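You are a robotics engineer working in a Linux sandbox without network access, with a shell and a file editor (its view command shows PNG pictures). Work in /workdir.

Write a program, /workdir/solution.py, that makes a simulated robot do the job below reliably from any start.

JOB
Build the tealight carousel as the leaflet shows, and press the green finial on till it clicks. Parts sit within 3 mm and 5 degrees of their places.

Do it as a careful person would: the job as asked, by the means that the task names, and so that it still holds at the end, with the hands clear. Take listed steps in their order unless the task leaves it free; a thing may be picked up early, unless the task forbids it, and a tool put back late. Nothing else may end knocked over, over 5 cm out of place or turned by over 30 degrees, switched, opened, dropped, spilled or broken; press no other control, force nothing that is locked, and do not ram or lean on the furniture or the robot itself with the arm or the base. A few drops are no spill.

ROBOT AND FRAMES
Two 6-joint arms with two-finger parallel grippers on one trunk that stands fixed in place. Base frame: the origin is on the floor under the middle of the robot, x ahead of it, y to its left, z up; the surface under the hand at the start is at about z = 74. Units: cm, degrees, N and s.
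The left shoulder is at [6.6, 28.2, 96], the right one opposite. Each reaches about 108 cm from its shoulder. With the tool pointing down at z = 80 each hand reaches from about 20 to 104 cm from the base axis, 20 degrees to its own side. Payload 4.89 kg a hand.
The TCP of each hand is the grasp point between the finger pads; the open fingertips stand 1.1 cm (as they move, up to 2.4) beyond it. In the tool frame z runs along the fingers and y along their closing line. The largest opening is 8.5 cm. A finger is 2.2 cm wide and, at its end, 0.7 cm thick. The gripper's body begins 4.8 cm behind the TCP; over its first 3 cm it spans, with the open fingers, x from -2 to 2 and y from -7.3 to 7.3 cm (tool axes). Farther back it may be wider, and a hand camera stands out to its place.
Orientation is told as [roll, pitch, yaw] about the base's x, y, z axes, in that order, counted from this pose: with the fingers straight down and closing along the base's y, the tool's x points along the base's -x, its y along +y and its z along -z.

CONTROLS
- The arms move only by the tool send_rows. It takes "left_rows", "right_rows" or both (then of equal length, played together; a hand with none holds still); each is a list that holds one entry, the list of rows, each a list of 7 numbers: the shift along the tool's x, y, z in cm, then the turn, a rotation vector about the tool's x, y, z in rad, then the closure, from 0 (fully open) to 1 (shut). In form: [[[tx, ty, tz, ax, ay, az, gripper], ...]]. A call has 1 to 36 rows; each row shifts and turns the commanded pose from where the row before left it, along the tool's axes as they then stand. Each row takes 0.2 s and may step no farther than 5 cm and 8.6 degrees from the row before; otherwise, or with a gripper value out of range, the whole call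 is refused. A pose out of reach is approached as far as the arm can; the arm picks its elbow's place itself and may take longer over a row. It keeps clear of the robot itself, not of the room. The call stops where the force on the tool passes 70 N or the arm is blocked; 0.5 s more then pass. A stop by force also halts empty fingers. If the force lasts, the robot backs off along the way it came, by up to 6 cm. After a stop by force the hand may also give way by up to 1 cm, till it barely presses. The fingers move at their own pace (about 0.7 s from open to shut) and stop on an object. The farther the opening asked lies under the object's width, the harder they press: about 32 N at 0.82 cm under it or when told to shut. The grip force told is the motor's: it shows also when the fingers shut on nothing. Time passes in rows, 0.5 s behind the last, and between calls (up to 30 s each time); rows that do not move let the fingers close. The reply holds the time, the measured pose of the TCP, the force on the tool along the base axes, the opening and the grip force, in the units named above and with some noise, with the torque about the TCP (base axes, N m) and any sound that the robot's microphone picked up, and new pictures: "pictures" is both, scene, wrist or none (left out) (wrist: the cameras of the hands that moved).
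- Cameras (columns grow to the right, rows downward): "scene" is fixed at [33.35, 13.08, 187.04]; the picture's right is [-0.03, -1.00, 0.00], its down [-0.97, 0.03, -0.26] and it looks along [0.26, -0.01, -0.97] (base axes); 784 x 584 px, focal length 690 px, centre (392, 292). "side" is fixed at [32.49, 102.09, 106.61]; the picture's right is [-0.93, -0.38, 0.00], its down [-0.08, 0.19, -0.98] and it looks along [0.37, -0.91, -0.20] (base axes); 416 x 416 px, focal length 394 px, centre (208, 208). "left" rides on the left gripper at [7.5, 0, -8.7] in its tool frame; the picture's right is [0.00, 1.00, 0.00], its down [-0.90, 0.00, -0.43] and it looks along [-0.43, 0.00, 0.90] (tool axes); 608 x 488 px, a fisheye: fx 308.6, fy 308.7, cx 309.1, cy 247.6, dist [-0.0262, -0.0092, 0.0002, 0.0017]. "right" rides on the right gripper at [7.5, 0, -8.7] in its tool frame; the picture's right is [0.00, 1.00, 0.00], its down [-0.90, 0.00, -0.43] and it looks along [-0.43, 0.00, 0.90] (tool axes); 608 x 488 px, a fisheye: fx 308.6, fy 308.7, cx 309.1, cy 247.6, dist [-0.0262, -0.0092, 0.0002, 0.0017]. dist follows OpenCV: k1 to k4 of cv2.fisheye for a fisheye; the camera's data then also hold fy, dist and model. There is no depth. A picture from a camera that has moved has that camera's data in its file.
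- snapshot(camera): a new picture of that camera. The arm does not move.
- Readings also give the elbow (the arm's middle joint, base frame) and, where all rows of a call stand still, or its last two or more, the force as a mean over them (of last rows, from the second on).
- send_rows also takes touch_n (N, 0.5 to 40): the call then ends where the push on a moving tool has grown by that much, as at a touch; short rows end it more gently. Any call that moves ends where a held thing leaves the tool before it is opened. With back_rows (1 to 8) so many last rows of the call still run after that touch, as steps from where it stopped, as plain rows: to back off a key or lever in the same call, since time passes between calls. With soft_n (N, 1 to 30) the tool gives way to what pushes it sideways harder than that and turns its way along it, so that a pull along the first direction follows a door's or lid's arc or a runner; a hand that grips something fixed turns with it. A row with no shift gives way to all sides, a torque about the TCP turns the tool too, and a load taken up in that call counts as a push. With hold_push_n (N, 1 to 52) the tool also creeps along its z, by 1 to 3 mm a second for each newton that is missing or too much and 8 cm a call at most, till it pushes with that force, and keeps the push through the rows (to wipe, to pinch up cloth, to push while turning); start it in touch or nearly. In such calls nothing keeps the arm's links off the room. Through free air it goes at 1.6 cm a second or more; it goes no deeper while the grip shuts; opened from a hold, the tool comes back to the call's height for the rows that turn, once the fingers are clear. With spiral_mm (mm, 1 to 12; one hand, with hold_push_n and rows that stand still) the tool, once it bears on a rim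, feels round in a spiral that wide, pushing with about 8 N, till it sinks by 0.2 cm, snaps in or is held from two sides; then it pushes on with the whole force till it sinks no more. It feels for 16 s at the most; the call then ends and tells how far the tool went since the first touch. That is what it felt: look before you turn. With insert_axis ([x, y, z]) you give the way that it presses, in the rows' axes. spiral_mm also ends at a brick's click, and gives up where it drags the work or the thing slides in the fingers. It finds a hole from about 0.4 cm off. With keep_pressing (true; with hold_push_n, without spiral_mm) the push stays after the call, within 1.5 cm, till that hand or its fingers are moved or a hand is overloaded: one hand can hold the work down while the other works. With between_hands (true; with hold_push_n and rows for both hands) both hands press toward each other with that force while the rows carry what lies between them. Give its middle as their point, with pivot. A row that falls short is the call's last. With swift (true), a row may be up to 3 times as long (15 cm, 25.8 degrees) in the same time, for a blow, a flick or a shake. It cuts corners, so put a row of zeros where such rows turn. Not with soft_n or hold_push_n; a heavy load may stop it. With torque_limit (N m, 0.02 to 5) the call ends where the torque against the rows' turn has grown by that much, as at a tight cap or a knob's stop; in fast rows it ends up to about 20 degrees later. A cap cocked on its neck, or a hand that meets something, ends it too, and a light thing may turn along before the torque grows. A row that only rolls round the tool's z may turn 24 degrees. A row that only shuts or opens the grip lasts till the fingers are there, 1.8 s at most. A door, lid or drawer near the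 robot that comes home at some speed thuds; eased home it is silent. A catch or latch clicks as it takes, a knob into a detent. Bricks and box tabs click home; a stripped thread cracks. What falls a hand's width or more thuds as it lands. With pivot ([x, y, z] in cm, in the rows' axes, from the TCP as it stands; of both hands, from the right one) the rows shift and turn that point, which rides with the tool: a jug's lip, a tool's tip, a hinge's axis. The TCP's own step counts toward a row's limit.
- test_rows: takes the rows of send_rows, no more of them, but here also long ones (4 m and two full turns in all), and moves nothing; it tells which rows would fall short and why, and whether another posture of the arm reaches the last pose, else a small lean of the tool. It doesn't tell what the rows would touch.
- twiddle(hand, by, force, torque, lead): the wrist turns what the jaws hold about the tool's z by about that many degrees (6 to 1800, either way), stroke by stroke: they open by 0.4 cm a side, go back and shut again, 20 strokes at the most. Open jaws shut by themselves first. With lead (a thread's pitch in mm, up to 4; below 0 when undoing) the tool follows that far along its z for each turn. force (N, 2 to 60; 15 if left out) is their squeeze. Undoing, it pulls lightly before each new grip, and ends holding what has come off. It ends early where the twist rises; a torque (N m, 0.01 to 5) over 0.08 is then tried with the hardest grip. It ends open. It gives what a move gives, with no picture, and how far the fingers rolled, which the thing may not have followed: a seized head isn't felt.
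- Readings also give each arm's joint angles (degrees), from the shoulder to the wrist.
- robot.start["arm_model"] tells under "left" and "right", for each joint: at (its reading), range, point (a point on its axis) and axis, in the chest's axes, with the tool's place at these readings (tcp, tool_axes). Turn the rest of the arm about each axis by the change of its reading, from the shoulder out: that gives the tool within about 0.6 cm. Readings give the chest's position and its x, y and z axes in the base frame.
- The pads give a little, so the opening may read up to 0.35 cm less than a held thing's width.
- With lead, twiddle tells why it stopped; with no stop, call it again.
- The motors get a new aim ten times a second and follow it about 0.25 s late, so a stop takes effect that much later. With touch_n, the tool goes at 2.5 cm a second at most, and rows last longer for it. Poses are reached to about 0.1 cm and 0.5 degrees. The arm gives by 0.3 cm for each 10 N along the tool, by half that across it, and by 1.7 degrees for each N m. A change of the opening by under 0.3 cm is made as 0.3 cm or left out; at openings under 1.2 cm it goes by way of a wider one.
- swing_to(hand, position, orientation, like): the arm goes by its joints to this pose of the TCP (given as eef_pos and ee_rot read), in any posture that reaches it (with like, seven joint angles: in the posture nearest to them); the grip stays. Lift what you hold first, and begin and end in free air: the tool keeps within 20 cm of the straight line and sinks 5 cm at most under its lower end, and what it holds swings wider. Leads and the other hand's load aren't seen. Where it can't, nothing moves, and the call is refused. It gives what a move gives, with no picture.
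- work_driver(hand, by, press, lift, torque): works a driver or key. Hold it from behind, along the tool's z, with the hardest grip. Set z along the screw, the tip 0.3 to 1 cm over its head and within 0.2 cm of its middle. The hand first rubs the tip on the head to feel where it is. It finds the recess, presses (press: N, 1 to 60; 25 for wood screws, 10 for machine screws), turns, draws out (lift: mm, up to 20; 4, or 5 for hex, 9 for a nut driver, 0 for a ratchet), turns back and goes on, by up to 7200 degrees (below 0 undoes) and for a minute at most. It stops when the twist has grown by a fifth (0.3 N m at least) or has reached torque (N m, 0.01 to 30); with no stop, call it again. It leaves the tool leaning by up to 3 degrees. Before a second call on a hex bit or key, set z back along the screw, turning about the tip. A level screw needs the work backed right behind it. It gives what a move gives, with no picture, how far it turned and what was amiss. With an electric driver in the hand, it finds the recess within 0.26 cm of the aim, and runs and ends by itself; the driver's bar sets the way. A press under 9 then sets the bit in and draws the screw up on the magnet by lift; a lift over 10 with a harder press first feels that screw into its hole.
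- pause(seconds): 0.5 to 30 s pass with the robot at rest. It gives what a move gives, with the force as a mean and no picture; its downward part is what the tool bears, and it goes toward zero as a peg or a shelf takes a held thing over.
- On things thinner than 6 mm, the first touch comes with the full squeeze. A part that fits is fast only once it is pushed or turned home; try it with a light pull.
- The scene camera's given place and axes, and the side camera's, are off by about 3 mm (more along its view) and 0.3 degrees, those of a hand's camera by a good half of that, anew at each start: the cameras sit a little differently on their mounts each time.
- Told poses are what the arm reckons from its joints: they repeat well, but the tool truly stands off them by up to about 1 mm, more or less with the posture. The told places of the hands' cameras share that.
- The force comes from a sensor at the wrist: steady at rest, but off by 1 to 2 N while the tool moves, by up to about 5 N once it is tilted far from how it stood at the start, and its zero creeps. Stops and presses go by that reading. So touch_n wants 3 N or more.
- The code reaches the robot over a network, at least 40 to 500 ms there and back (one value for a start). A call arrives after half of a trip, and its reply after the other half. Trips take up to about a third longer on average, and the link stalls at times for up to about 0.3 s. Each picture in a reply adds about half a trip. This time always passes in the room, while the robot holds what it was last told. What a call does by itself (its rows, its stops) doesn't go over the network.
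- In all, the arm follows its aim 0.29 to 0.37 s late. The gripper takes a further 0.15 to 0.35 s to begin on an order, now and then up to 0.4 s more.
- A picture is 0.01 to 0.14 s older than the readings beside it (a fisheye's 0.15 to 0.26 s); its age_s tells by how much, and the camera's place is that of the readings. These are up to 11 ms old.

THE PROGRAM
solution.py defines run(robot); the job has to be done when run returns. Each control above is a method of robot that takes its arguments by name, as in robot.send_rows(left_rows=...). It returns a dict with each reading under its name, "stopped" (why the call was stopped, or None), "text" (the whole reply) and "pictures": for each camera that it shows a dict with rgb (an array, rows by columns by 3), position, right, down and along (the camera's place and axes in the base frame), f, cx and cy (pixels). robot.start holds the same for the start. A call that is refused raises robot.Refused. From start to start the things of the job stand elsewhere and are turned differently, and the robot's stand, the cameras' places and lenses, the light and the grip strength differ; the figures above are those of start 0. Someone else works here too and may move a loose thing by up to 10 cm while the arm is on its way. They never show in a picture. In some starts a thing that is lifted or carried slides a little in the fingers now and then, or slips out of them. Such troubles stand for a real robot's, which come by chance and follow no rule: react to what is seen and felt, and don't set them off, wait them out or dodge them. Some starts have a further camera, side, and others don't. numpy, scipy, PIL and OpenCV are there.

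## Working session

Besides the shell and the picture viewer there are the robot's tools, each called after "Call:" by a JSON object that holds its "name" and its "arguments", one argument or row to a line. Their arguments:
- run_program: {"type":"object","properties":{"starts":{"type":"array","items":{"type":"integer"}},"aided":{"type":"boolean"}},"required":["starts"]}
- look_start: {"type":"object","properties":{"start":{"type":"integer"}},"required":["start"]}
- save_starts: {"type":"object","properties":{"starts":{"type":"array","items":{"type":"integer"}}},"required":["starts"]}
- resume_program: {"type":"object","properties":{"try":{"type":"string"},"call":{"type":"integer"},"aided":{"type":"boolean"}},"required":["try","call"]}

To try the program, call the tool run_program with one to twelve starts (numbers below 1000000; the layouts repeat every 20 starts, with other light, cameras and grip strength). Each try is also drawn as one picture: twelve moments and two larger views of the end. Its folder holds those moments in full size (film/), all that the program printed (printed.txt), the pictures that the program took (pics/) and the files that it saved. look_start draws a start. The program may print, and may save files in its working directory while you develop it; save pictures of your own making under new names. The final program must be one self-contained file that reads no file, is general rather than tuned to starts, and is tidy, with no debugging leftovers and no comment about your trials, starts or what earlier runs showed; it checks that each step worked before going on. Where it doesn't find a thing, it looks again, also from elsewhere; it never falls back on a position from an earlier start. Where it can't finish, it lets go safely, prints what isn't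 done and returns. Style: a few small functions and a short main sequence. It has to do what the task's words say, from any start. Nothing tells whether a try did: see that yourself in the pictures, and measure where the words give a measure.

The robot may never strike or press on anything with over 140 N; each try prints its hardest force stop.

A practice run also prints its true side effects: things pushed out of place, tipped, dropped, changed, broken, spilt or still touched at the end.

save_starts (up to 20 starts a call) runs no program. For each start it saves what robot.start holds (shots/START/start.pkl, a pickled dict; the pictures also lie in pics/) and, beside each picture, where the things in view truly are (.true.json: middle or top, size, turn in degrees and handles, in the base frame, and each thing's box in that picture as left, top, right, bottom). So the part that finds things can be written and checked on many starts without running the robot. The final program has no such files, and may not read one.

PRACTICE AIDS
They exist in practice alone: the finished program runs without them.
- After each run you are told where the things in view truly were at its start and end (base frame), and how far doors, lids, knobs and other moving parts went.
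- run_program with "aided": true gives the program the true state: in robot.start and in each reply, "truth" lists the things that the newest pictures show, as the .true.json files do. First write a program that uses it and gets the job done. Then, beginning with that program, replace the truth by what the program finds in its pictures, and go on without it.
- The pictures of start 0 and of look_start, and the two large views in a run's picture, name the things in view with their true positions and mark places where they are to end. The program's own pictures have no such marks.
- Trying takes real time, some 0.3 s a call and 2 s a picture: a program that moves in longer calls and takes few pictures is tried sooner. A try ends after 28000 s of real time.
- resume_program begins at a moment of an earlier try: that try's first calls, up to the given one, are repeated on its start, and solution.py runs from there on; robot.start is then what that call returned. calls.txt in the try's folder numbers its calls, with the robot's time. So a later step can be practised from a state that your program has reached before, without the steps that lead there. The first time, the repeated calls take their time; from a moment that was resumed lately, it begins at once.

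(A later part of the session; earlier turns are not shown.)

```bash
cd /workdir; ls; ls dev; wc -l dev/p*.py; cat dev/p1_geometry.py dev/p2_robot.py
```

```text
dev
pics
runs
shots
solution.py
start0
v
__pycache__
base.py
dbg.py
fitdev.py
fix0.pkl
ld.py
ov.py
p1_geometry.py
p2_robot.py
p3_parts.py
p4_vision.py
p5_find.py
p6_hand.py
p7_plan.py
p8_job.py
t1.py
t2.py
t3.py
t4.py
t5.py
t6.py
tb.py
tp.py
tv.py
vw.py
  167 dev/p1_geometry.py
   95 dev/p2_robot.py
  136 dev/p3_parts.py
  199 dev/p4_vision.py
  115 dev/p5_find.py
  147 dev/p6_hand.py
  247 dev/p7_plan.py
  313 dev/p8_job.py
 1419 total
"""Builds the tealight carousel: tealights, mast, spindle, hub, vanes and finial, in that order.

The fixed camera finds the parts and the hand cameras measure them. A part that lies on its side is
passed from one hand to the other, so that it can be put in from above. Units: cm, degrees and N.
"""
import functools
import itertools
from collections import namedtuple

import cv2
import numpy as np
from scipy.spatial import ConvexHull, cKDTree
from scipy.spatial.transform import Rotation

X, Y, Z = np.eye(3)
TABLE, WALL = 74.0, 99.0


# ---------------------------------------------------------------- poses (4 x 4 matrices)

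def pose(position=(0, 0, 0), axes=np.eye(3)):
    T = np.eye(4)
    T[:3, 3], T[:3, :3] = position, axes
    return T


def shift(x=0.0, y=0.0, z=0.0):
    return pose((x, y, z))


def twist(step):
    """The pose of a six-vector: a shift, then a rotation vector in rad."""
    return pose(step[:3], cv2.Rodrigues(np.array(step[3:6], float))[0])


def untwist(T):
    return np.r_[T[:3, 3], Rotation.from_matrix(T[:3, :3]).as_rotvec()]


def turn(axis, degrees):
    return twist(np.r_[0, 0, 0, np.radians(degrees) * np.asarray(axis)])


def inv(T):
    return np.linalg.inv(T)


def apply(T, points):
    """The points moved by a pose, or by each pose of a stack."""
    moved = np.asarray(points, float) @ np.swapaxes(T[..., :3, :3], -1, -2)
    return moved + (T[:3, 3] if T.ndim == 2 else T[:, None, :3, 3])


def norm(v):
    return np.linalg.norm(v, axis=-1)


def dot(a, b):
    return np.sum(a * b, -1)


def unit(v):
    return v / (norm(v)[..., None] + 1e-12)


def angle(a, b):
    return np.degrees(np.arccos(np.clip(dot(unit(a), unit(b)), -1, 1)))


def heading(T):
    return np.degrees(np.arctan2(T[1, 0], T[0, 0]))


def wrap(degrees, period=360.0):
    return (degrees + period / 2) % period - period / 2


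def aligning(a, b):
    """The least turn that takes direction a to direction b."""
    axis = np.cross(a, b)
    return turn(unit(axis) if norm(axis) > 1e-9 else X, angle(a, b))


def between(start, end, step, degrees=7.5):
    """Poses along the straight way from start (left out) to end."""
    way = untwist(inv(start) @ end)
    count = int(max(norm(way[:3]) / step, np.degrees(norm(way[3:])) / degrees)) + 1
    return [start @ twist(way * k / count) for k in range(1, count + 1)]


# ---------------------------------------------------------------- shapes

def box(x, y, z):
    return np.array(list(itertools.product(x, y, z)), float)


def circle(radius, z, sides=40):
    a = np.linspace(0, 2 * np.pi, sides, endpoint=False)
    return np.c_[radius * np.cos(a), radius * np.sin(a), np.full(sides, z)]


def lathe(*profile, sides=40):
    return np.vstack([circle(radius, z, sides) for radius, z in profile])


def square(half, z):
    return circle(half * np.sqrt(2), z, 8)[1::2]


def edge_samples(a, b, normal_1, normal_2, pitch):
    """Rows of point, tangent and the two faces' normals, along the edge from a to b."""
    count = max(1, round(norm(b - a) / pitch))
    points = a + np.outer((np.arange(count) + 0.5) / count, b - a)
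    return np.hstack([points, np.tile(np.r_[unit(b - a), normal_1, normal_2], (count, 1))])


class Shape:
    """Convex solids, with the rims of holes as level outlines that run anticlockwise seen from outside."""

    def __init__(self, solids, rims=(), pitch=0.15):
        self.solids, self.rims, self.pitch = [np.asarray(solid, float) for solid in solids], rims, pitch
        self.hulls = [ConvexHull(solid) for solid in self.solids]
        self.planes = [np.unique(hull.equations.round(5), axis=0) for hull in self.hulls]
        self.corners = np.vstack(self.solids)
        self.middle = (self.corners.min(0) + self.corners.max(0)) / 2
        self.radius = norm(self.corners - self.middle).max()

    def edges(self):
        rows = []
        for hull in self.hulls:
            for face, others in enumerate(hull.neighbors):
                for corner, other in enumerate(others):
                    normals = hull.equations[[face, other], :3]
                    if face < other and normals[0] @ normals[1] < 0.99999:
                        ends = hull.points[np.delete(hull.simplices[face], corner)]
                        rows.append(edge_samples(*ends, *normals, self.pitch))
        for rim in self.rims:
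            out = unit(np.cross(rim[1] - rim[0], rim[2] - rim[1]))
            for a, b in zip(rim, np.roll(rim, -1, 0)):
                rows.append(edge_samples(a, b, out, np.cross(out, unit(b - a)), self.pitch))
        return np.vstack(rows).reshape(-1, 4, 3)

    @functools.cache
    def surface(self, pitch):
        """Points all over the surface, about pitch apart."""
        cloud = [self.corners]
        for solid, planes in zip(self.solids, self.planes):
            ticks = [np.linspace(a, b, int((b - a) / pitch) + 2) for a, b in zip(solid.min(0), solid.max(0))]
            points = np.stack(np.meshgrid(*ticks), -1).reshape(-1, 3)
            for _ in range(3):
                height = points @ planes[:, :3].T + planes[:, 3]
                near = np.abs(height.max(1)) < pitch / 2
                points = (points - height.max(1)[:, None] * planes[height.argmax(1), :3])[near]
            cloud.append(points)
        return np.vstack(cloud)

    def hides(self, points, eye, grow=-0.02):
        """Which of the points lie in or behind this shape as seen from eye, all in its own frame."""
        hidden = np.zeros(len(points), bool)
        for planes in self.planes:
            height = points @ planes[:, :3].T + planes[:, 3] - grow
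            slope = (eye - points) @ planes[:, :3].T + 1e-12
            crossing = -height / slope
            enter = np.where(slope < 0, crossing, 0).max(1)
            hidden |= np.maximum(enter, 0) < np.where(slope > 0, crossing, 1).min(1)
        return hidden
from p1_geometry import *


# ---------------------------------------------------------------- the robot's build

SIDES = {"left": 1, "right": -1}
DOWN = pose(axes=np.diag([-1.0, 1.0, -1.0]))
CAMERA = shift(7.5, 0, -8.7) @ turn(Y, -25.47) @ turn(Z, 90)
LIMITS = np.array([(-170, 170), (-95, 112), (14, 160), (-66, 273), (18, 162), (-175, 175)])
UPPER_ARM, FOREARM, OFFSET, WRIST, TOOL = 42.5, 39.2, 13.35, 10.0, 24.2
OPEN = 8.53


def fingertip(gap):
    """How far the fingertips stand beyond the TCP."""
    return np.sqrt(5.7 ** 2 - (gap / 2 - 0.6) ** 2) - 3.29


def pads(gap, tip):
    outline = [(1.07, tip - 3.72), (1.07, tip - 0.4), (0.95, tip - 0.12), (0.67, tip)]
    return [[(a * x, b * (gap / 2 + y), z) for x, z in outline for y in (0, 0.67) for a in (1, -1)] for b in (1, -1)]


@functools.cache
def gripper(gap):
    """The shapes of the fingers, of the body and of the camera, in the tool's frame."""
    h, tip = gap / 2, fingertip(gap)
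    backs = [box((-1.07, 1.07), (s * (h + 0.6), s * (h + 1.35)), (tip - 3.8, tip - 0.6)) for s in (1, -1)]
    linkage = [(h + 0.05, tip - 3.75), (h + 1.4, tip - 3.6), (h + 2.9, tip - 4.4), (6.2 + h / 4, -6.3 - 0.65 * h),
               (4, -9.5), (0.6 + h / 10, -6)]
    body = [[(x, s * y, z) for y, z in linkage for x in (-1.95, 1.95)] for s in (1, -1)]
    body += [box((-2, 2), (-4.2, 4.2), (-7.8, -4.8)), lathe((4, -14.2), (4, -7.8), sides=12),
             box((-5.2, -2.8), (-2, 2), (-12, -8.2))]
    return Shape(pads(gap, tip) + backs), Shape(body), Shape([box((3.5, 9.8), (-1.6, 1.6), (-12.5, -8.1))])


@functools.cache
def open_pads():
    """The edges of the open finger pads that show clearly in the hand's own camera."""
    shape, eye = Shape(pads(8.51, 1.065), pitch=0.05), CAMERA[:3, 3]
    points, _, first, second = shape.edges.transpose(1, 0, 2)
    contour = (dot(eye - points, first) > 0) != (dot(eye - points, second) > 0)
    shape.edges = shape.edges[contour & ((points[:, 2] > 0.06) | (points[:, 0] < -1) & (points[:, 2] > -2.1))]
    return shape


def arm_frame(side, q1):
    """The shoulder's centre, and the level directions along and across the arm's plane."""
    a = np.radians(-side * q1)
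    along, across = np.c_[np.cos(a), np.sin(a), 0 * a], np.c_[-np.sin(a), np.cos(a), 0 * a]
    return np.array([6.0, 42.0 * side, 96.0]), along, across


def joints_for(side, tools):
    """The six joint angles for each tool pose, elbow up; NaN where it is out of reach."""
    tools = np.reshape(tools, (-1, 4, 4))
    axis, tool_x = tools[:, :3, 2], tools[:, :3, 0]
    wrist = tools[:, :3, 3] - TOOL * axis - arm_frame(side, 0.0)[0]
    with np.errstate(invalid="ignore"):
        q1 = -np.degrees(side * np.arctan2(wrist[:, 1], wrist[:, 0]) + np.arcsin(OFFSET / norm(wrist[:, :2])))
        _, along, across = arm_frame(side, q1)
        link = unit(np.cross(axis, across))
        reach, height = dot(wrist - WRIST * link, along), (wrist - WRIST * link)[:, 2]
        q3 = np.arccos((reach ** 2 + height ** 2 - UPPER_ARM ** 2 - FOREARM ** 2) / (2 * UPPER_ARM * FOREARM))
        q2 = np.arctan2(reach, height) - np.arctan2(FOREARM * np.sin(q3), UPPER_ARM + FOREARM * np.cos(q3))
        q4 = q2 + q3 - np.arctan2(-link[:, 2], dot(link, along))
        q5 = np.arccos(-side * dot(axis, across))
        q6 = -side * np.arctan2(dot(np.cross(tool_x, link), axis), -dot(link, tool_x))
    joints = np.c_[q1, np.degrees(np.c_[q2, q3, q4, q5, q6])]
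    joints[~np.all((joints > LIMITS[:, 0] + 4) & (joints < LIMITS[:, 1] - 4), 1)] = np.nan
    return joints


def arm_at(side, joints):
    """For each row of joint angles: the tool's pose, and the centres of balls that fill the arm."""
    joints = np.reshape(joints, (-1, 6))
    shoulder, along, across = arm_frame(side, joints[:, 0])
    q2, q3, q4, q5, q6 = np.radians(joints[:, 1:].T[..., None])
    inward = -side * across
    elbow = shoulder + UPPER_ARM * (along * np.sin(q2) + Z * np.cos(q2))
    forearm = elbow + FOREARM * (along * np.sin(q2 + q3) + Z * np.cos(q2 + q3))
    link = along * np.cos(q2 + q3 - q4) - Z * np.sin(q2 + q3 - q4)
    wrist = forearm + OFFSET * inward + WRIST * link
    axis = inward * np.cos(q5) + np.cross(across, link) * np.sin(q5)
    tool_x = -link * np.cos(q6) + side * np.cross(axis, link) * np.sin(q6)
    tools = np.tile(np.eye(4), (len(joints), 1, 1))
    tools[:, :3] = np.stack([tool_x, np.cross(axis, tool_x), axis, wrist + TOOL * axis], -1)
    limbs = [(shoulder + 13.8 * inward, elbow + 13.8 * inward, 8), (elbow + 15 * inward, elbow - inward, 4),
             (elbow, forearm, 9), (forearm - 2 * inward, forearm + OFFSET * inward, 4),
             (wrist - 12.5 * link, wrist, 4), (wrist - 2.5 * axis, wrist + 8 * axis, 4)]
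    balls = [a + (b - a) * share for a, b, count in limbs for share in np.linspace(0, 1, count)]
    return tools, np.stack(balls, 1)


BALL_RADII = np.r_[np.full(12, 7.0), np.full(9, 5.5), np.full(12, 4.8)]
```

```bash
cd /workdir; cat dev/p3_parts.py dev/p4_vision.py
```

```text
from p2_robot import *


# ---------------------------------------------------------------- the parts and how to hold them

Grip = namedtuple("Grip", "tool width cost final")
TILTS = (0, 10, -10, 20, -20, 30, -30, 45, -45)


def pinch(centre, across, toward, width):
    """The tool's pose that puts the middle of the pads' ends at centre, with the fingers pointing toward."""
    return pose(centre - toward * (fingertip(width) - 1.07), np.c_[np.cross(across, toward), across, toward])


def from_above(width, x, floor, flips=(1,), backs=(0,), tilts=TILTS):
    """Grips that a part can be put in with: the pads stay above floor, whatever their tilt."""
    grips = []
    for tilt, flip, back in itertools.product(tilts, flips, backs):
        sin, cos = np.sin(np.radians(tilt)), np.cos(np.radians(tilt))
        centre = np.array([x + back * np.sign(tilt), 0, floor + 0.4 + 0.675 * (abs(sin) + cos)])
        cost = (tilt / 35) ** 2 + back + (tilt < 0) * 0.1 + (flip < 0)
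        if back == 0 or abs(tilt) > 25:
            grips.append(Grip(pinch(centre, flip * Y, -sin * X - cos * Z, width), width, cost, True))
    return grips


def fan(width, centre, across, side, tilts, back, cost=0.0):
    """Grips to pick a part up with and pass it on: from one side, tilted about the closing line."""
    return [Grip(pinch(centre + back * side, flip * across, -apply(turn(across, tilt), side), width), width, cost, False)
            for tilt in tilts for flip in (1, -1)]


def round_grips(width, floor, waist, waist_width, backs=(0, 0.7)):
    passing = [fan(waist_width, waist * Z, Y, X, range(-30, 91, 15), back, back) for back in backs]
    return from_above(width, 0, floor, backs=backs) + sum(passing, [])


def vane_grips():
    grips = from_above(0.78, 1.6, 0.3, flips=(1, -1), tilts=TILTS[:7])
    width, normal = BLADE[:3, 1], BLADE[:3, 2]
    for side in (1, -1):
        for x, back, cost in ((7.5, 1.4, 0.0), (6.7, 1.3, 0.2), (8.8, 1.4, 0.3)):
            grips += fan(0.2, x * X + 0.6 * Z, side * normal, side * width, range(-60, 31, 15), back, cost)
        for back in (0.6, 0.85, 1.1):
            grips += fan(0.8, -1.6 * Z, side * X, side * Y, range(-90, 31, 15), back, 2 * back)
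            grips += fan(1.2, 2.1 * X + 0.6 * Z, Z, side * Y, range(-30, 31, 15), back, 2 * back)
    return grips


class Kind:
    """A sort of thing: its shape, the marks on it that show its colour, and the ways it rests and is held.

    A rest is the direction that is up, with the height of the lowest point if that is off the table.
    """

    def __init__(self, name, colour, shape, rests=(Z,), grips=(), marks=None, yaws=range(0, 360, 10), turned=False):
        self.name, self.colour, self.shape, self.marks = name, colour, shape, marks or shape
        self.grips, self.turned = grips, turned
        self.spins = np.array([turn(Z, yaw) for yaw in range(0, 360 if turned else 1, 15)])
        self.rests = []
        for rest in rests:
            T = aligning(unit(np.array(rest[:3], float)), Z)
            T = shift(*-apply(T, self.marks.middle)[:2], sum(rest[3:]) - apply(T, shape.corners)[:, 2].min()) @ T
            self.rests += [turn(Z, yaw) @ T for yaw in ([0] if turned and abs(T[2, 2]) > 0.99 else yaws)]


def leaflet_drawings():
    """The larger coloured drawings on the slanted card: middle and half axes, across it and up it."""
    ovals = [(16.5, 18.9, 3.6, 2.3), (8.3, 18.3, 3.6, 2.3), (0.2, 17.6, 3.6, 2.3), (-7.9, 17.1, 3.6, 2.3),
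             (-16, 20.2, 2, 1.9), (-18.5, 26, 1.2, 1.1), (13.9, 25.6, 1.2, 0.8), (16.3, 3, 3, 1.9),
             (8.3, 3, 2.2, 1.8), (-1.9, 4, 4.2, 2.5), (-14, 6.6, 4.9, 4.8)]
    return Shape([apply(turn(Y, -60), lathe((1, 0), (1, 0.05), sides=20) * (b, a, 1) + (v, y, 0))
                  for y, v, a, b in ovals], pitch=0.6)


BLADE = shift(z=0.6) @ turn(X, 30)
RINGS = [turn(Z, 45 + 90 * k) @ shift(6.6, 0, 1.8) for k in range(4)]
HOLES = [turn(Z, 60 * k) @ shift(1.825, 0, 2.6) for k in range(6)]

BASE = Kind("base", "brown", Shape(
    [lathe((9.8, 0), (9.8, 1.5), (9.5, 1.8), sides=64), lathe((1.9, 1.8), (1.9, 4))]
    + [apply(ring, lathe((2.28, 0), (2.28, 0.5))) for ring in RINGS],
    [circle(1.2, 4)] + [apply(ring, circle(2.07, 0.5)) for ring in RINGS], pitch=0.3), turned=True)
TEALIGHT = Kind("tealight", "white", Shape([lathe((1.9, 0), (1.9, 1.7))]), (Z, X),
                round_grips(3.8, 0.8, 0.85, 3.8, (0,)), Shape([lathe((1.9, 1.6), (1.9, 1.7))]), turned=True)
MAST = Kind("mast", "green", Shape([lathe((1.1, 0), (1.1, 11.5))], [circle(0.48, 11.5)]), (Z, (*Z, 0.6), X),
            round_grips(2.2, 8.3, 1.6, 2.2), turned=True)
SPINDLE = Kind("spindle", "brass", Shape([lathe((0.38, 0), (0.38, 1.8), sides=24), lathe((0.9, 1.8), (0.9, 3.2)),
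                                          lathe((0.385, 3.2), (0.385, 6.8), (0.26, 7), sides=24)]),
               (Z, X, (1, 0, -0.14)), round_grips(1.8, 2.0, 0.2, 0.76), turned=True)
HUB = Kind("hub", "red", Shape([lathe((2.9, 0), (2.9, 2.6))],
                               [circle(0.41, 2.6, 16)] + [apply(hole, square(0.41, 0)) for hole in HOLES]),
           (Z, X, -Z), round_grips(5.8, 0.9, 1.3, 5.8, (0,)), turned=True)
VANE = Kind("vane", "wood", Shape(
    [box((-0.4, 3.6), (-0.39, 0.39), (0, 1.2)), np.vstack([square(0.4, 0), square(0.4, -1.74), square(0.24, -2)]),
     apply(BLADE, np.vstack([box([x], (-y, y), (-0.1, 0.1)) for x, y in ((3.3, 0.9), (8.5, 1.9), (9.6, 1.2))]))]),
    ((0.144, 1, 0), (0.144, -1, 0), (0, 0.75, -0.67), (0, 0.22, -1), (-0.2, -0.6, 0.77), (*Z, 0.8)), vane_grips())
FINIAL = Kind("finial", "green", Shape([lathe((0.89, 0), (0.89, 2.67), (0.62, 3.15), (0.39, 3.31), (0.1, 3.4))],
                                       [circle(0.45, 0, 20)[::-1]]), (X, Z), round_grips(1.78, 1.4, -0.1, 1.78), turned=True)
HOLDER = Kind("holder", "grey", Shape([box((-14, 14), (-2.4, 2.4), (0, 2.8))], pitch=0.4), yaws=range(0, 180, 5))
BLOCK = Kind("block", "wood", Shape([box((-5.5, 5.5), (-2.5, 2.5), (0, 2.6))], pitch=0.3), yaws=range(0, 180, 10))
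LEAFLET = Kind("leaflet", "brown", Shape([np.vstack([box((0, 19), (-21, 21), [0]), box([15.3], (-21, 21), [26.5])])]),
               marks=leaflet_drawings(), yaws=range(-45, 46, 3))
CLUTTER = Shape([box((20, WALL), (-90, -46), (TABLE, TABLE + 7))])


SYMMETRY = {BASE: 90, HUB: 60}
STOCK = {BASE: 1, LEAFLET: 1, BLOCK: 1, HOLDER: 1, MAST: 1, HUB: 1, FINIAL: 1, TEALIGHT: 4, VANE: 6, SPINDLE: 1}

# The steps in their order: what a part is put onto, its places there, and how far it goes in.
Step = namedtuple("Step", "host seats depth")
STEPS = {TEALIGHT: Step(BASE, RINGS, 0.5), MAST: Step(BASE, [shift(z=1.8)], 2.2),
         SPINDLE: Step(MAST, [shift(z=9.7)], 1.8), HUB: Step(SPINDLE, [shift(z=3.2)], 3.8),
         VANE: Step(HUB, HOLES, 2.0), FINIAL: Step(HUB, [shift(z=2.6)], 1.2)}


class Thing:
    """One thing in the room. host is the thing that it has been built onto."""

    def __init__(self, kind, T):
        self.kind, self.pose, self.host, self.tries = kind, T, None, 0

    @property
    def figure(self):
        return self.kind.shape, self.pose

    @property
    def middle(self):
        return apply(self.pose, self.kind.shape.middle)

    def contains(self, points):
        local = apply(inv(self.pose), points)
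        return np.any([(local @ planes[:, :3].T + planes[:, 3]).max(1) < -0.3 for planes in self.kind.shape.planes], 0)

    def stands_on(self, other):
        return self is other or self.host is not None and self.host.stands_on(other)
from p3_parts import *


# ---------------------------------------------------------------- pictures

HUES = {"wood": (24, 46, 0.2), "brown": (-12, 46, 0.17), "red": (-20, 12, 0.16), "green": (64, 170, 0.14),
        "brass": (34, 62, 0.25)}
Fit = namedtuple("Fit", "score pose")


class View:
    """A picture, its camera's pose, and the shapes of the robot that may screen off a part of it."""

    def __init__(self, picture, camera, screens, hand=None):
        self.lens, self.camera, self.screens, self.hand = picture, camera, screens, hand
        self.image = cv2.GaussianBlur(picture["rgb"].astype(np.float32), (0, 0), 0.6)

    @property
    def eye(self):
        return self.camera[:3, 3]

    def spread(self, off_axis):
        """How far from the picture's centre, in focal lengths, a ray at this angle lands."""
        if "dist" not in self.lens:
            return np.tan(np.minimum(off_axis, 1.4))
        return off_axis * np.polyval([*self.lens["dist"][::-1], 1], off_axis ** 2)

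    def project(self, points):
        local = apply(inv(self.camera), points)
        spread = self.spread(np.arctan2(norm(local[..., :2]), local[..., 2]))
        focal = (self.lens["f"], self.lens.get("fy", self.lens["f"]))
        return unit(local[..., :2]) * spread[..., None] * focal + (self.lens["cx"], self.lens["cy"])

    def pixels(self, points):
        """The rows and the columns of the pixels nearest to the points."""
        return np.clip(self.project(points).round().astype(int)[:, ::-1], 0, np.array(self.image.shape[:2]) - 1).T

    def hit(self, pixel, point):
        """Where the ray through a pixel comes down to the height of a point."""
        offset, angles = (pixel - np.array([self.lens["cx"], self.lens["cy"]])) / self.lens["f"], np.linspace(0, 1.4, 200)
        off_axis = np.interp(norm(offset), self.spread(angles), angles)
        ray = self.camera[:3, :3] @ np.r_[unit(offset) * np.sin(off_axis), np.cos(off_axis)]
        return self.eye + ray * (point[2] - self.eye[2]) / ray[2]

    def scale(self, point):
        return self.lens["f"] / norm(point - self.eye)

    def contour(self, solid):
        """The pixels round a convex solid, whose straight edges a fisheye bends."""
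        rays = apply(aligning(solid.mean(0) - self.eye, Z), solid - self.eye)
        flat = (rays[:, :2] / np.maximum(rays[:, 2:], 0.1)).astype(np.float32)
        rim = solid[cv2.convexHull(flat, returnPoints=False)[:, 0]]
        return self.project(np.linspace(rim, np.roll(rim, -1, 0), 8, endpoint=False, axis=1).reshape(-1, 3))

    def draw(self, figures, grow=0):
        """A mask of the posed shapes."""
        mask = np.zeros(self.image.shape[:2], np.uint8)
        for shape, T in figures:
            if angle(apply(T, shape.middle) - self.eye, self.camera[:3, 2]) < 100:
                for solid in shape.solids:
                    cv2.fillPoly(mask, [np.clip(self.contour(apply(T, solid)), -3000, 3000).round().astype(np.int32)], 1)
        return cv2.dilate(mask, np.ones((2 * grow + 1,) * 2, np.uint8)) > 0

    def stamp(self, shape, T, zoom, half):
        """A small mask of one posed shape, centred on its middle."""
        mask, centre = np.zeros((2 * half + 1,) * 2, np.uint8), self.project(apply(T, shape.middle))
        pixels = np.round(16 * ((self.project(apply(T, shape.corners)) - centre) * zoom + half)).astype(np.int32)
        for solid in np.split(pixels, np.cumsum([len(solid) for solid in shape.solids[:-1]], dtype=int)):
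            cv2.fillConvexPoly(mask, cv2.convexHull(solid), 1, shift=4)
        return mask

    def colours(self):
        """Masks of the colours, taking the table for white."""
        brightness = self.image.max(2)
        plain = (self.image.min(2) > 0.72 * brightness) & (brightness > np.percentile(brightness, 60))
        white = np.median(self.image[plain], 0) if plain.any() else np.full(3, 180, np.float32)
        hue, saturation, value = cv2.split(cv2.cvtColor(self.image / white, cv2.COLOR_RGB2HSV))
        masks = {name: (wrap(hue) > low) & (wrap(hue) < high) & (saturation > least) & (value > 0.14)
                 for name, (low, high, least) in HUES.items()}
        red = self.image[..., 0]
        around = cv2.resize(cv2.medianBlur(red[::8, ::8].astype(np.uint8), 31), red.shape[::-1])
        around = np.maximum(around, 0.9 * white[0])
        masks["white"] = (red - around > 0.45 * (255 - around)) & (saturation < 0.22)
        gleams = (value > 1.1) & cv2.dilate(masks["brass"].astype(np.uint8), np.ones((7, 7), np.uint8)).astype(bool)
        masks["brass"] |= gleams & masks["white"]
        masks["grey"] = (value < 0.85) & (saturation < 0.25) & (saturation > 0.02) & (np.abs(hue - 230) < 50)
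        return masks

    def screened(self):
        return self.draw(self.screens, 2)

    def evidence(self, kind, others):
        """1 where the picture has the kind's colour, -1 where it has not, and between where that tells little."""
        alike = [thing for thing in others if thing.kind.colour == kind.colour or thing.kind is LEAFLET
                 or kind.colour == "brass" and thing.kind.colour in ("wood", "brown")]
        coloured = self.colours[kind.colour] & ~self.draw([thing.figure for thing in alike], 2)
        doubtful = self.screened | self.draw([thing.figure for thing in others], 2)
        return np.where(coloured, 1, np.where(doubtful, -0.4, -1)).astype(np.float32)

    def shown(self, shape, T, points, others):
        """The indices of those points of a posed shape that the picture shows."""
        pixels = self.project(apply(T, points))
        inside = np.all((pixels > 8) & (pixels < np.array(self.image.shape[1::-1]) - 8), 1)
        if "dist" in self.lens:
            inside &= norm(pixels - (self.lens["cx"], self.lens["cy"])) < 295
        shown = np.flatnonzero(inside & ~shape.hides(points, apply(inv(T), self.eye)))
        screens = self.screens + [thing.figure for thing in others]
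        if screens:
            sight = unit(apply(T, shape.middle) - self.eye)
            aside = norm(np.cross([apply(place, screen.middle) - self.eye for screen, place in screens], sight))
            for (screen, place), distance in zip(screens, aside):
                if distance < screen.radius + 1.5 * shape.radius:
                    back = inv(place)
                    shown = shown[~screen.hides(apply(back @ T, points[shown]), apply(back, self.eye), 0.08)]
        return shown

    def outline(self, shape, T, others):
        """The points on the edges that show, in the shape's frame, with their pixels and normals in the picture."""
        points, _, first, second = shape.edges.transpose(1, 0, 2)
        sight = apply(inv(T), self.eye) - points
        one, two = dot(sight, first) > 0, dot(sight, second) > 0
        edges = shape.edges[(one != two) | one & two & (dot(first, second) < 0.8)]
        edges = edges[self.shown(shape, T, edges[:, 0], others)]
        pixels = self.project(apply(T, edges[:, 0]))
        along = unit(self.project(apply(T, edges[:, 0] + 0.02 * edges[:, 1])) - pixels)
        return edges[:, 0], pixels, along[:, ::-1] * (-1, 1)

    def tint(self, kind, T, others):
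        """For evenly spread pixels at which a thing should show, whether they have its colour."""
        pitch, points = kind.marks.radius / 16, kind.marks.surface(kind.marks.radius / 16)
        pixels = self.pixels(apply(T, points[self.shown(kind.marks, T, points, others)]))
        spread = np.unique(pixels // (pitch * self.scale(T[:3, 3])), axis=1, return_index=True)[1]
        return self.colours[kind.colour][tuple(pixels[:, spread])]

    def edge_offsets(self, pixels, normals, reach):
        """How far along each normal the likeliest edge lies, in pixels; NaN where there is none."""
        if not len(pixels):
            return np.zeros(0)
        steps, profile = np.arange(-reach - 1, reach + 1.01, 0.5), 0
        for aside in (-1.5, 0, 1.5):
            grid = (pixels + aside * normals[:, ::-1] * (1, -1))[:, None] + steps[:, None] * normals[:, None]
            profile = profile + cv2.remap(self.image, grid.astype(np.float32), None, cv2.INTER_LINEAR) / 3
        slope, steps = norm(profile[:, 2:] - profile[:, :-2]), steps[2:-2]
        before, here, after = slope[:, :-2], slope[:, 1:-1], slope[:, 2:]
        merit = ((here >= before) & (here >= after) & (here > 6)) * np.sqrt(here) * np.exp(-1.4 * (steps / reach) ** 2)
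        offsets = steps + 0.25 * (before - after) / np.minimum(before - 2 * here + after, -1e-6)
        return np.where(merit.max(1) > 0, offsets[np.arange(len(pixels)), merit.argmax(1)], np.nan)


def match(view, evidence, shape, poses, reach=None):
    """How well the posed shape fits the evidence, best first. With a reach, each pose is slid level to its best."""
    middles = apply(np.array(poses), [shape.middle])[:, 0]
    centre, scale = view.project(middles.mean(0)), view.scale(middles.mean(0))
    zoom = min(1.0, 26 / (shape.radius * scale))
    half = int(1.3 * shape.radius * scale * zoom) + 4
    offsets = np.round((view.project(middles) - centre) * zoom).astype(int)
    slack = int(reach * scale * zoom) if reach else np.abs(offsets).max()
    frame = np.c_[zoom * np.eye(2), half + slack - zoom * centre]
    field = cv2.warpAffine(cv2.GaussianBlur(evidence, (0, 0), 0.4 / zoom), frame, (2 * (half + slack) + 1,) * 2)
    fits = []
    for T, middle, (column, row) in zip(poses, middles, offsets + slack):
        body = view.stamp(shape, T, zoom, half)
        ring = cv2.dilate(body, np.ones((5, 5), np.uint8)) - body
        template = np.float32(0.6 * body / max(body.sum(), 1) - 0.4 * ring / max(ring.sum(), 1))
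        if reach:
            _, score, _, spot = cv2.minMaxLoc(cv2.matchTemplate(field, template, cv2.TM_CCORR))
            fits.append(Fit(score, pose(view.hit(centre + (np.array(spot) - slack) / zoom, middle) - middle) @ T))
        else:
            fits.append(Fit(float(np.sum(field[row:row + len(body), column:column + len(body)] * template)), T))
    return sorted(fits, key=lambda fit: -fit.score)


def refine(views, shape, T, frame, doubt, others=(), reaches=(6, 4, 3, 2, 2)):
    """Moves a shape till its edges lie on those of the pictures; the score is the share of them that do.

    doubt tells how far the pose may be off, along and about the axes of frame. In the score, the edges of
    each direction count about alike, however few they are.
    """
    def moved(step):
        return frame @ twist(step) @ inv(frame) @ T

    state, prior = np.zeros(6), np.diag(np.r_[doubt[:3], np.radians(doubt[3:])] ** -2.0)
    for reach in reaches:
        slopes, offsets, directions = [], [], []
        for view in views:
            points, pixels, normals = view.outline(shape, moved(state), others)
            offsets.append(view.edge_offsets(pixels, normals, reach))
            directions += list(4 * len(offsets) + np.round(np.arctan2(*normals.T) / np.pi * 4).astype(int) % 4)
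            slopes.append(np.stack([dot(view.project(apply(moved(state + nudge), points)) - pixels, normals) / 1e-4
                                    for nudge in 1e-4 * np.eye(6)], 1))
        slopes, offsets, step = np.vstack(slopes), np.nan_to_num(np.concatenate(offsets), nan=99), np.zeros(6)
        for _ in range(8):
            weights = (1 + ((offsets - slopes @ step) / max(0.7, reach / 3)) ** 2) ** -2 * 600 / max(len(offsets), 80)
            step = np.linalg.solve(slopes.T * weights @ slopes + prior, slopes.T * weights @ offsets - prior @ state)
        state = state + step
    shares = 1 / (np.bincount(directions + [0])[directions] + 15)
    return Fit(shares[np.abs(offsets - slopes @ step) < 0.9].sum() / max(shares.sum(), 0.8), moved(state))
```

```bash
cd /workdir; cat dev/p5_find.py dev/p6_hand.py
```

```text
from p4_vision import *


# ---------------------------------------------------------------- finding things

WORKTOP = Shape([box((26, WALL - 1), (-48, 64), (TABLE, TABLE + 1))])
FLAT, FREE = (1, 1, 0.04, 0.5, 0.5, 15), (1, 1, 1, 15, 15, 15)


def resting_poses(kind, point):
    return shift(*point[:2], TABLE) @ np.array(kind.rests)


def tumbled_poses(kind, point):
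    """Poses with the middle at point, in which a thing may lean on another."""
    leans = [turn(Y, 90 - slope) for slope in range(-90, 91, 15)] if kind.turned else [
        turn(Y, pitch) @ turn(X, roll) for pitch in (-20, 0, 20) for roll in range(0, 360, 30)]
    return [pose(point) @ turn(Z, yaw) @ lean @ pose(-kind.shape.middle) for lean in leans for yaw in range(0, 360, 12)]


def distinct(kind, fits, count):
    """The first so many fits that differ from each other."""
    kept = []
    for fit in fits:
        axes = fit.pose[:3, 2 * kind.turned:3].T
        if len(kept) < count and all(angle(axes, other.pose[:3, 2 * kind.turned:3].T).max() > 25 for other in kept):
            kept.append(fit)
    return kept


def judge(views, kind, T, frame, doubt, others, reaches=(6, 4, 3, 2, 2), colour=0.2):
    """Refines a pose; the score, up to 1, tells how well its edges and its colour agree with the pictures."""
    fit = refine(views, kind.marks if kind is LEAFLET else kind.shape, T, frame, doubt, others, reaches)
    tints = np.concatenate([view.tint(kind, fit.pose, others) for view in views])
    points = apply(fit.pose, kind.shape.surface(kind.shape.radius / 12))
    buried = sum(other.contains(points).mean() for other in others if fit.pose[2, 2] < 0.98
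                 and norm(other.middle - points[0]) < other.kind.shape.radius + 2 * kind.shape.radius)
    return Fit((1 - colour) * fit.score + colour * tints.sum() / max(len(tints), 20) - 2 * buried, fit.pose)


def identify(views, kind, poses, reach, doubt, others, count=3):
    """The best of the poses: each is slid to its place in the last view, and the likeliest are refined in all."""
    evidence = views[-1].evidence(kind, others)
    guesses = [fit.pose for fit in distinct(kind, match(views[-1], evidence, kind.marks, poses, reach), count)]
    guesses += [T @ turn(Z, yaw) for T in guesses if T[2, 2] > 0.9 for yaw in range(10, SYMMETRY.get(kind, 0), 10)]
    reaches = (6, 4, 3, 2, 2) if "dist" in views[-1].lens or kind.shape.radius > 12 else (3, 2, 1.5)
    fits = [judge(views, kind, T, pose(apply(T, kind.shape.middle)), doubt, others, reaches, 0.5) for T in guesses]
    outlines = [match(views[-1], evidence, kind.marks, [fit.pose])[0].score for fit in fits]
    return max((Fit(0.7 * fit.score + 0.3 * outline - 0.08 * (fit.pose[2, 2] < -0.5), fit.pose)
                for fit, outline in zip(fits, outlines)), key=lambda fit: fit.score)


def find_grip(views, hand, others):
    """Where the held part is. It may have slid along the pads or turned between them, but likelier has not."""
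    kind, expected, frame = hand.held.kind, hand.held.pose, hand.tool @ shift(z=fingertip(hand.width) - 1.07)
    evidence = [view.evidence(kind, others) * (view.colours[kind.colour] | ~view.screened) for view in views]

    def cover(T):
        return sum(field[view.draw([(kind.shape, T)])].sum() for view, field in zip(views, evidence))

    def slide(T):
        return norm(untwist(inv(frame) @ T @ inv(expected) @ frame) * (1, 1, 1, 3, 3, 3))

    steps = np.arange(-1.25, 1.3, 0.25)
    slides = [frame @ shift(x, 0, z) @ turn(Y, tilt) @ inv(frame) @ expected for x, z, tilt in box(steps, steps, range(-30, 31, 6))]
    guesses = sorted(match(views[-1], evidence[-1], kind.shape, slides), key=lambda fit: 0.05 * slide(fit.pose) - fit.score)
    fits = [judge(views, kind, T, frame, (0.2, 0.03, 0.2, 0.4, 3, 0.4), others, (8, 6, 4, 3, 2, 2))
            for T in [expected] + [guess.pose for guess in guesses[:24:3]]]
    most = max(*[cover(fit.pose) for fit in fits], 500)
    return max(fits, key=lambda fit: fit.score + cover(fit.pose) / most - 0.1 * slide(fit.pose))


def still_there(view, thing, others):
    """Whether the picture bears out where a thing is thought to be, or at least does not deny it."""
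    marks = thing.kind.marks
    if match(view, view.evidence(thing.kind, others), marks, [thing.pose], 1.5)[0].score > 0.35:
        return True
    return view.screened[tuple(view.pixels(apply(thing.pose, marks.corners)))].mean() > 0.3


def likeliest_point(views, kind, others, around):
    """The point, near or below the given one, at which all the views show most of the kind's colour."""
    span = np.arange(-8, 8.1, 0.3)
    points, votes = box(around[0] + span, around[1] + span, np.arange(TABLE + 0.6, max(around[2], TABLE + 4) + 2, 0.3)), 0
    for view in views:
        blurred = cv2.GaussianBlur(view.evidence(kind, others), (0, 0), 0.6 * view.scale(around))
        votes = votes + np.pad(blurred[1:-1, 1:-1], 1, constant_values=-1)[tuple(view.pixels(points))]
    return points[votes.argmax()]


def search(view, kind, count, others):
    """Up to count things of a kind on the worktop, leaving aside what the other things account for."""
    found, untried, known = [], view.draw([(WORKTOP, np.eye(4))]) & ~view.screened, list(others)
    evidence = view.evidence(kind, known)
    while sum(fit.score > 0.75 for fit in found) < count:
        _, labels, stats, centres = cv2.connectedComponentsWithStats(((evidence > 0) & untried).astype(np.uint8))
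        if len(stats) < 2:
            break
        blob = 1 + stats[1:, cv2.CC_STAT_AREA].argmax()
        seed = view.hit(centres[blob], Z * (TABLE + min(kind.shape.middle[2], 5)))
        if stats[blob, cv2.CC_STAT_AREA] / view.scale(seed) ** 2 < 0.12 * kind.shape.radius ** 1.5:
            break
        reach = stats[blob, 2:4].max() / view.scale(seed) / 2 + kind.shape.radius * (1 if kind is LEAFLET else 0.4)
        while reach > 1.5:
            rough = match(view, evidence, kind.marks, resting_poses(kind, seed), min(reach, 40))[0]
            seed, reach = apply(rough.pose, kind.marks.middle), reach / 5
        fit = identify([view], kind, resting_poses(kind, seed), 1.5, FLAT, known) if rough.score > 0.2 else rough
        fresh = fit.score > 0.45 and view.draw([(kind.shape, fit.pose)])[labels == blob].mean() > 0.1
        if fresh:
            found.append(fit)
            known.append(Thing(kind, fit.pose))
            evidence = view.evidence(kind, known)
        untried &= ~view.draw([(kind.shape, fit.pose)], 2) if fresh else labels != blob
    search.log = [round(f.score, 2) for f in found]  # DEBUG
    return [Thing(kind, fit.pose) for fit in sorted(found, key=lambda fit: -fit.score)[:count]]
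from p5_find import *


# ---------------------------------------------------------------- the hands and what is known of the room

BALLS = {r: Shape([lathe((0.4, -0.92), (0.92, -0.4), (0.92, 0.4), (0.4, 0.92), sides=10) * r]) for r in set(BALL_RADII)}


class Trouble(Exception):
    """A step that did not work, and is to be tried again from a new look."""


class Hand:
    """One arm. grip is the pose of the held thing in the tool's frame, and width its width between the pads.

    whim is the share of chance in its plans, which grows with each failure so that the next go differs.
    """

    def __init__(self, robot, name):
        self.robot, self.name, self.side = robot, name, SIDES[name]
        self.held, self.grip, self.width, self.opening = None, None, None, OPEN
        self.camera, self.calibrations, self.whim = CAMERA, [], 0.0
        self.home = shift(33, 58 * self.side, 106) @ DOWN
        self.read(robot.start)

    def read(self, reply):
        axes = Rotation.from_euler("xyz", reply[self.name + "_ee_rot"], degrees=True).as_matrix()
        self.tool = pose(reply[self.name + "_eef_pos"], axes) @ DOWN
        self.joints = np.delete(reply[self.name + "_joint angles"], 2)
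        self.gap, self.reply = reply[self.name + "_finger_gap"], reply
        if self.held:
            self.held.pose = self.tool @ self.grip

    def follow(self, poses, pictures="none", **options):
        """Takes the tool through the poses, a row for each; False if it was stopped on the way."""
        closure = float(np.clip(1 - self.opening / OPEN, 0, 1))
        for first in range(0, len(poses), 36):
            way, gap = [self.tool, *poses[first:first + 36]], self.gap
            rows = [[*map(float, untwist(inv(a) @ b)), closure] for a, b in zip(way, way[1:])]
            self.read(self.robot.send_rows(**{self.name + "_rows": [rows]}, pictures=pictures, **options))
            if self.held and ("left the tool" in self.reply["text"] or self.gap < max(self.opening, 0) + 0.07 < gap - 0.07):
                name, self.held = self.held.kind.name, None
                raise Trouble(f"the {name} slipped out of the {self.name} hand")
            if self.reply["stopped"]:
                return False
        return True

    def line(self, goal, step, **options):
        return self.follow(between(self.tool, goal, step, min(7.5, 4 * step)), **options)

    def move(self, goal, step, **options):
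        if not self.line(goal, step, **options):
            raise Trouble(f"the {self.name} hand was stopped: {self.reply['stopped']}")

    def set_opening(self, opening):
        self.opening = min(opening, OPEN)
        self.follow([self.tool])

    def squeeze(self, kind, width):
        """Shuts on a part, lightly on a tealight's thin cup, and tells whether the fingers met it."""
        self.set_opening(width - (0.35 if kind is TEALIGHT else 0.9))
        return max(self.opening + 0.1, width - 0.4) < self.gap < width + 0.25 or self.gap < width < 0.3

    def hold(self, part, T, width):
        self.held, self.grip, self.width, part.pose = part, inv(self.tool) @ T, width, T

    def actual_grip(self):
        tool = inv(self.grip)
        final = self.width == self.held.kind.grips[0].width and tool[2, 2] < -0.6
        return Grip(tool, self.width, 0, final)

    def figures(self):
        """The posed shapes of the gripper and of the arm."""
        balls = zip(BALL_RADII, arm_at(self.side, self.joints)[1][0])
        return [(shape, self.tool) for shape in gripper(round(max(self.gap, 0), 1))] + [
            (BALLS[radius], pose(centre)) for radius, centre in balls]

    def view(self, picture, screens=()):
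        """A picture of the hand's camera. Open fingers in it tell how the camera sits on its mount."""
        view = View(picture, self.tool @ self.camera, [], self)
        if self.gap > OPEN - 0.1 and len(self.calibrations) < 9:
            view.camera = self.tool @ CAMERA
            fit = refine([view], open_pads(), self.tool, view.camera, (0.2, 0.2, 0.3, 0.1, 0.1, 0.1), (), (12, 8, 5, 3, 2, 2))
            if fit.score > 0.6:
                self.calibrations.append(untwist(inv(CAMERA) @ inv(fit.pose) @ view.camera))
                self.camera = CAMERA @ twist(np.median(self.calibrations, 0))
        view.camera, view.screens = self.tool @ self.camera, self.figures()[:2] + list(screens)
        return view


class Cell:
    """The robot and the things around it."""

    def __init__(self, robot):
        self.robot, self.things, self.scene_error = robot, [], np.eye(4)
        self.hands = [Hand(robot, name) for name in SIDES]
        for hand in self.hands:
            hand.view(robot.start["pictures"][hand.name])

    def other(self, hand):
        return self.hands[hand is self.hands[0]]

    def find(self, kind):
        return next((thing for thing in self.things if thing.kind is kind), None)

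    def without(self, *left_out):
        return [thing for thing in self.things if thing not in left_out]

    def loose(self):
        return [thing for thing in self.things if not thing.host and all(thing is not hand.held for hand in self.hands)]

    def built(self, kind):
        return [thing for thing in self.things if thing.kind is kind and thing.host]

    def relocate(self, thing, T):
        """Notes a thing's new pose; what has been built onto it goes along."""
        change = T @ inv(thing.pose)
        for part in self.things:
            if part.stands_on(thing):
                part.pose = change @ part.pose

    def seats(self, kind):
        """The poses in which a part of this kind may still be put in."""
        host, poses = self.find(STEPS[kind].host), []
        for seat in host.pose @ np.array(STEPS[kind].seats):
            if all(norm(part.pose[:3, 3] - seat[:3, 3]) > 0.9 for part in self.built(kind)):
                in_step = turn(Z, heading(self.find(BASE).pose) - heading(seat)) if kind.turned else np.eye(4)
                poses += list(seat @ in_step @ kind.spins[::2 if kind is HUB else 1])
        return np.reshape(poses, (-1, 4, 4))

    def settle(self, part):
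        """Counts a part as built in if it sits in one of the free seats, and tells whether it does."""
        part.host, host = None, self.find(STEPS[part.kind].host)
        if host and (host.host or host.kind is BASE):
            for offset in inv(self.seats(part.kind)) @ part.pose:
                if norm(offset[:3, 3]) < 0.45 and angle(offset[:3, 2], Z) < 5.5 and (part.kind.turned or abs(heading(offset)) < 8):
                    part.host = host
        return part.host is not None

    def look(self, hand):
        hand.follow([hand.tool] * 2, pictures="wrist")
        return hand.view(hand.reply["pictures"][hand.name], self.other(hand).figures())

    def overview(self):
        picture = self.robot.snapshot(camera="scene")["pictures"]["scene"]
        axes = Rotation.from_matrix(np.c_[picture["right"], picture["down"], picture["along"]]).as_matrix()
        return View(picture, self.scene_error @ pose(picture["position"], axes), sum((hand.figures() for hand in self.hands), []))
```

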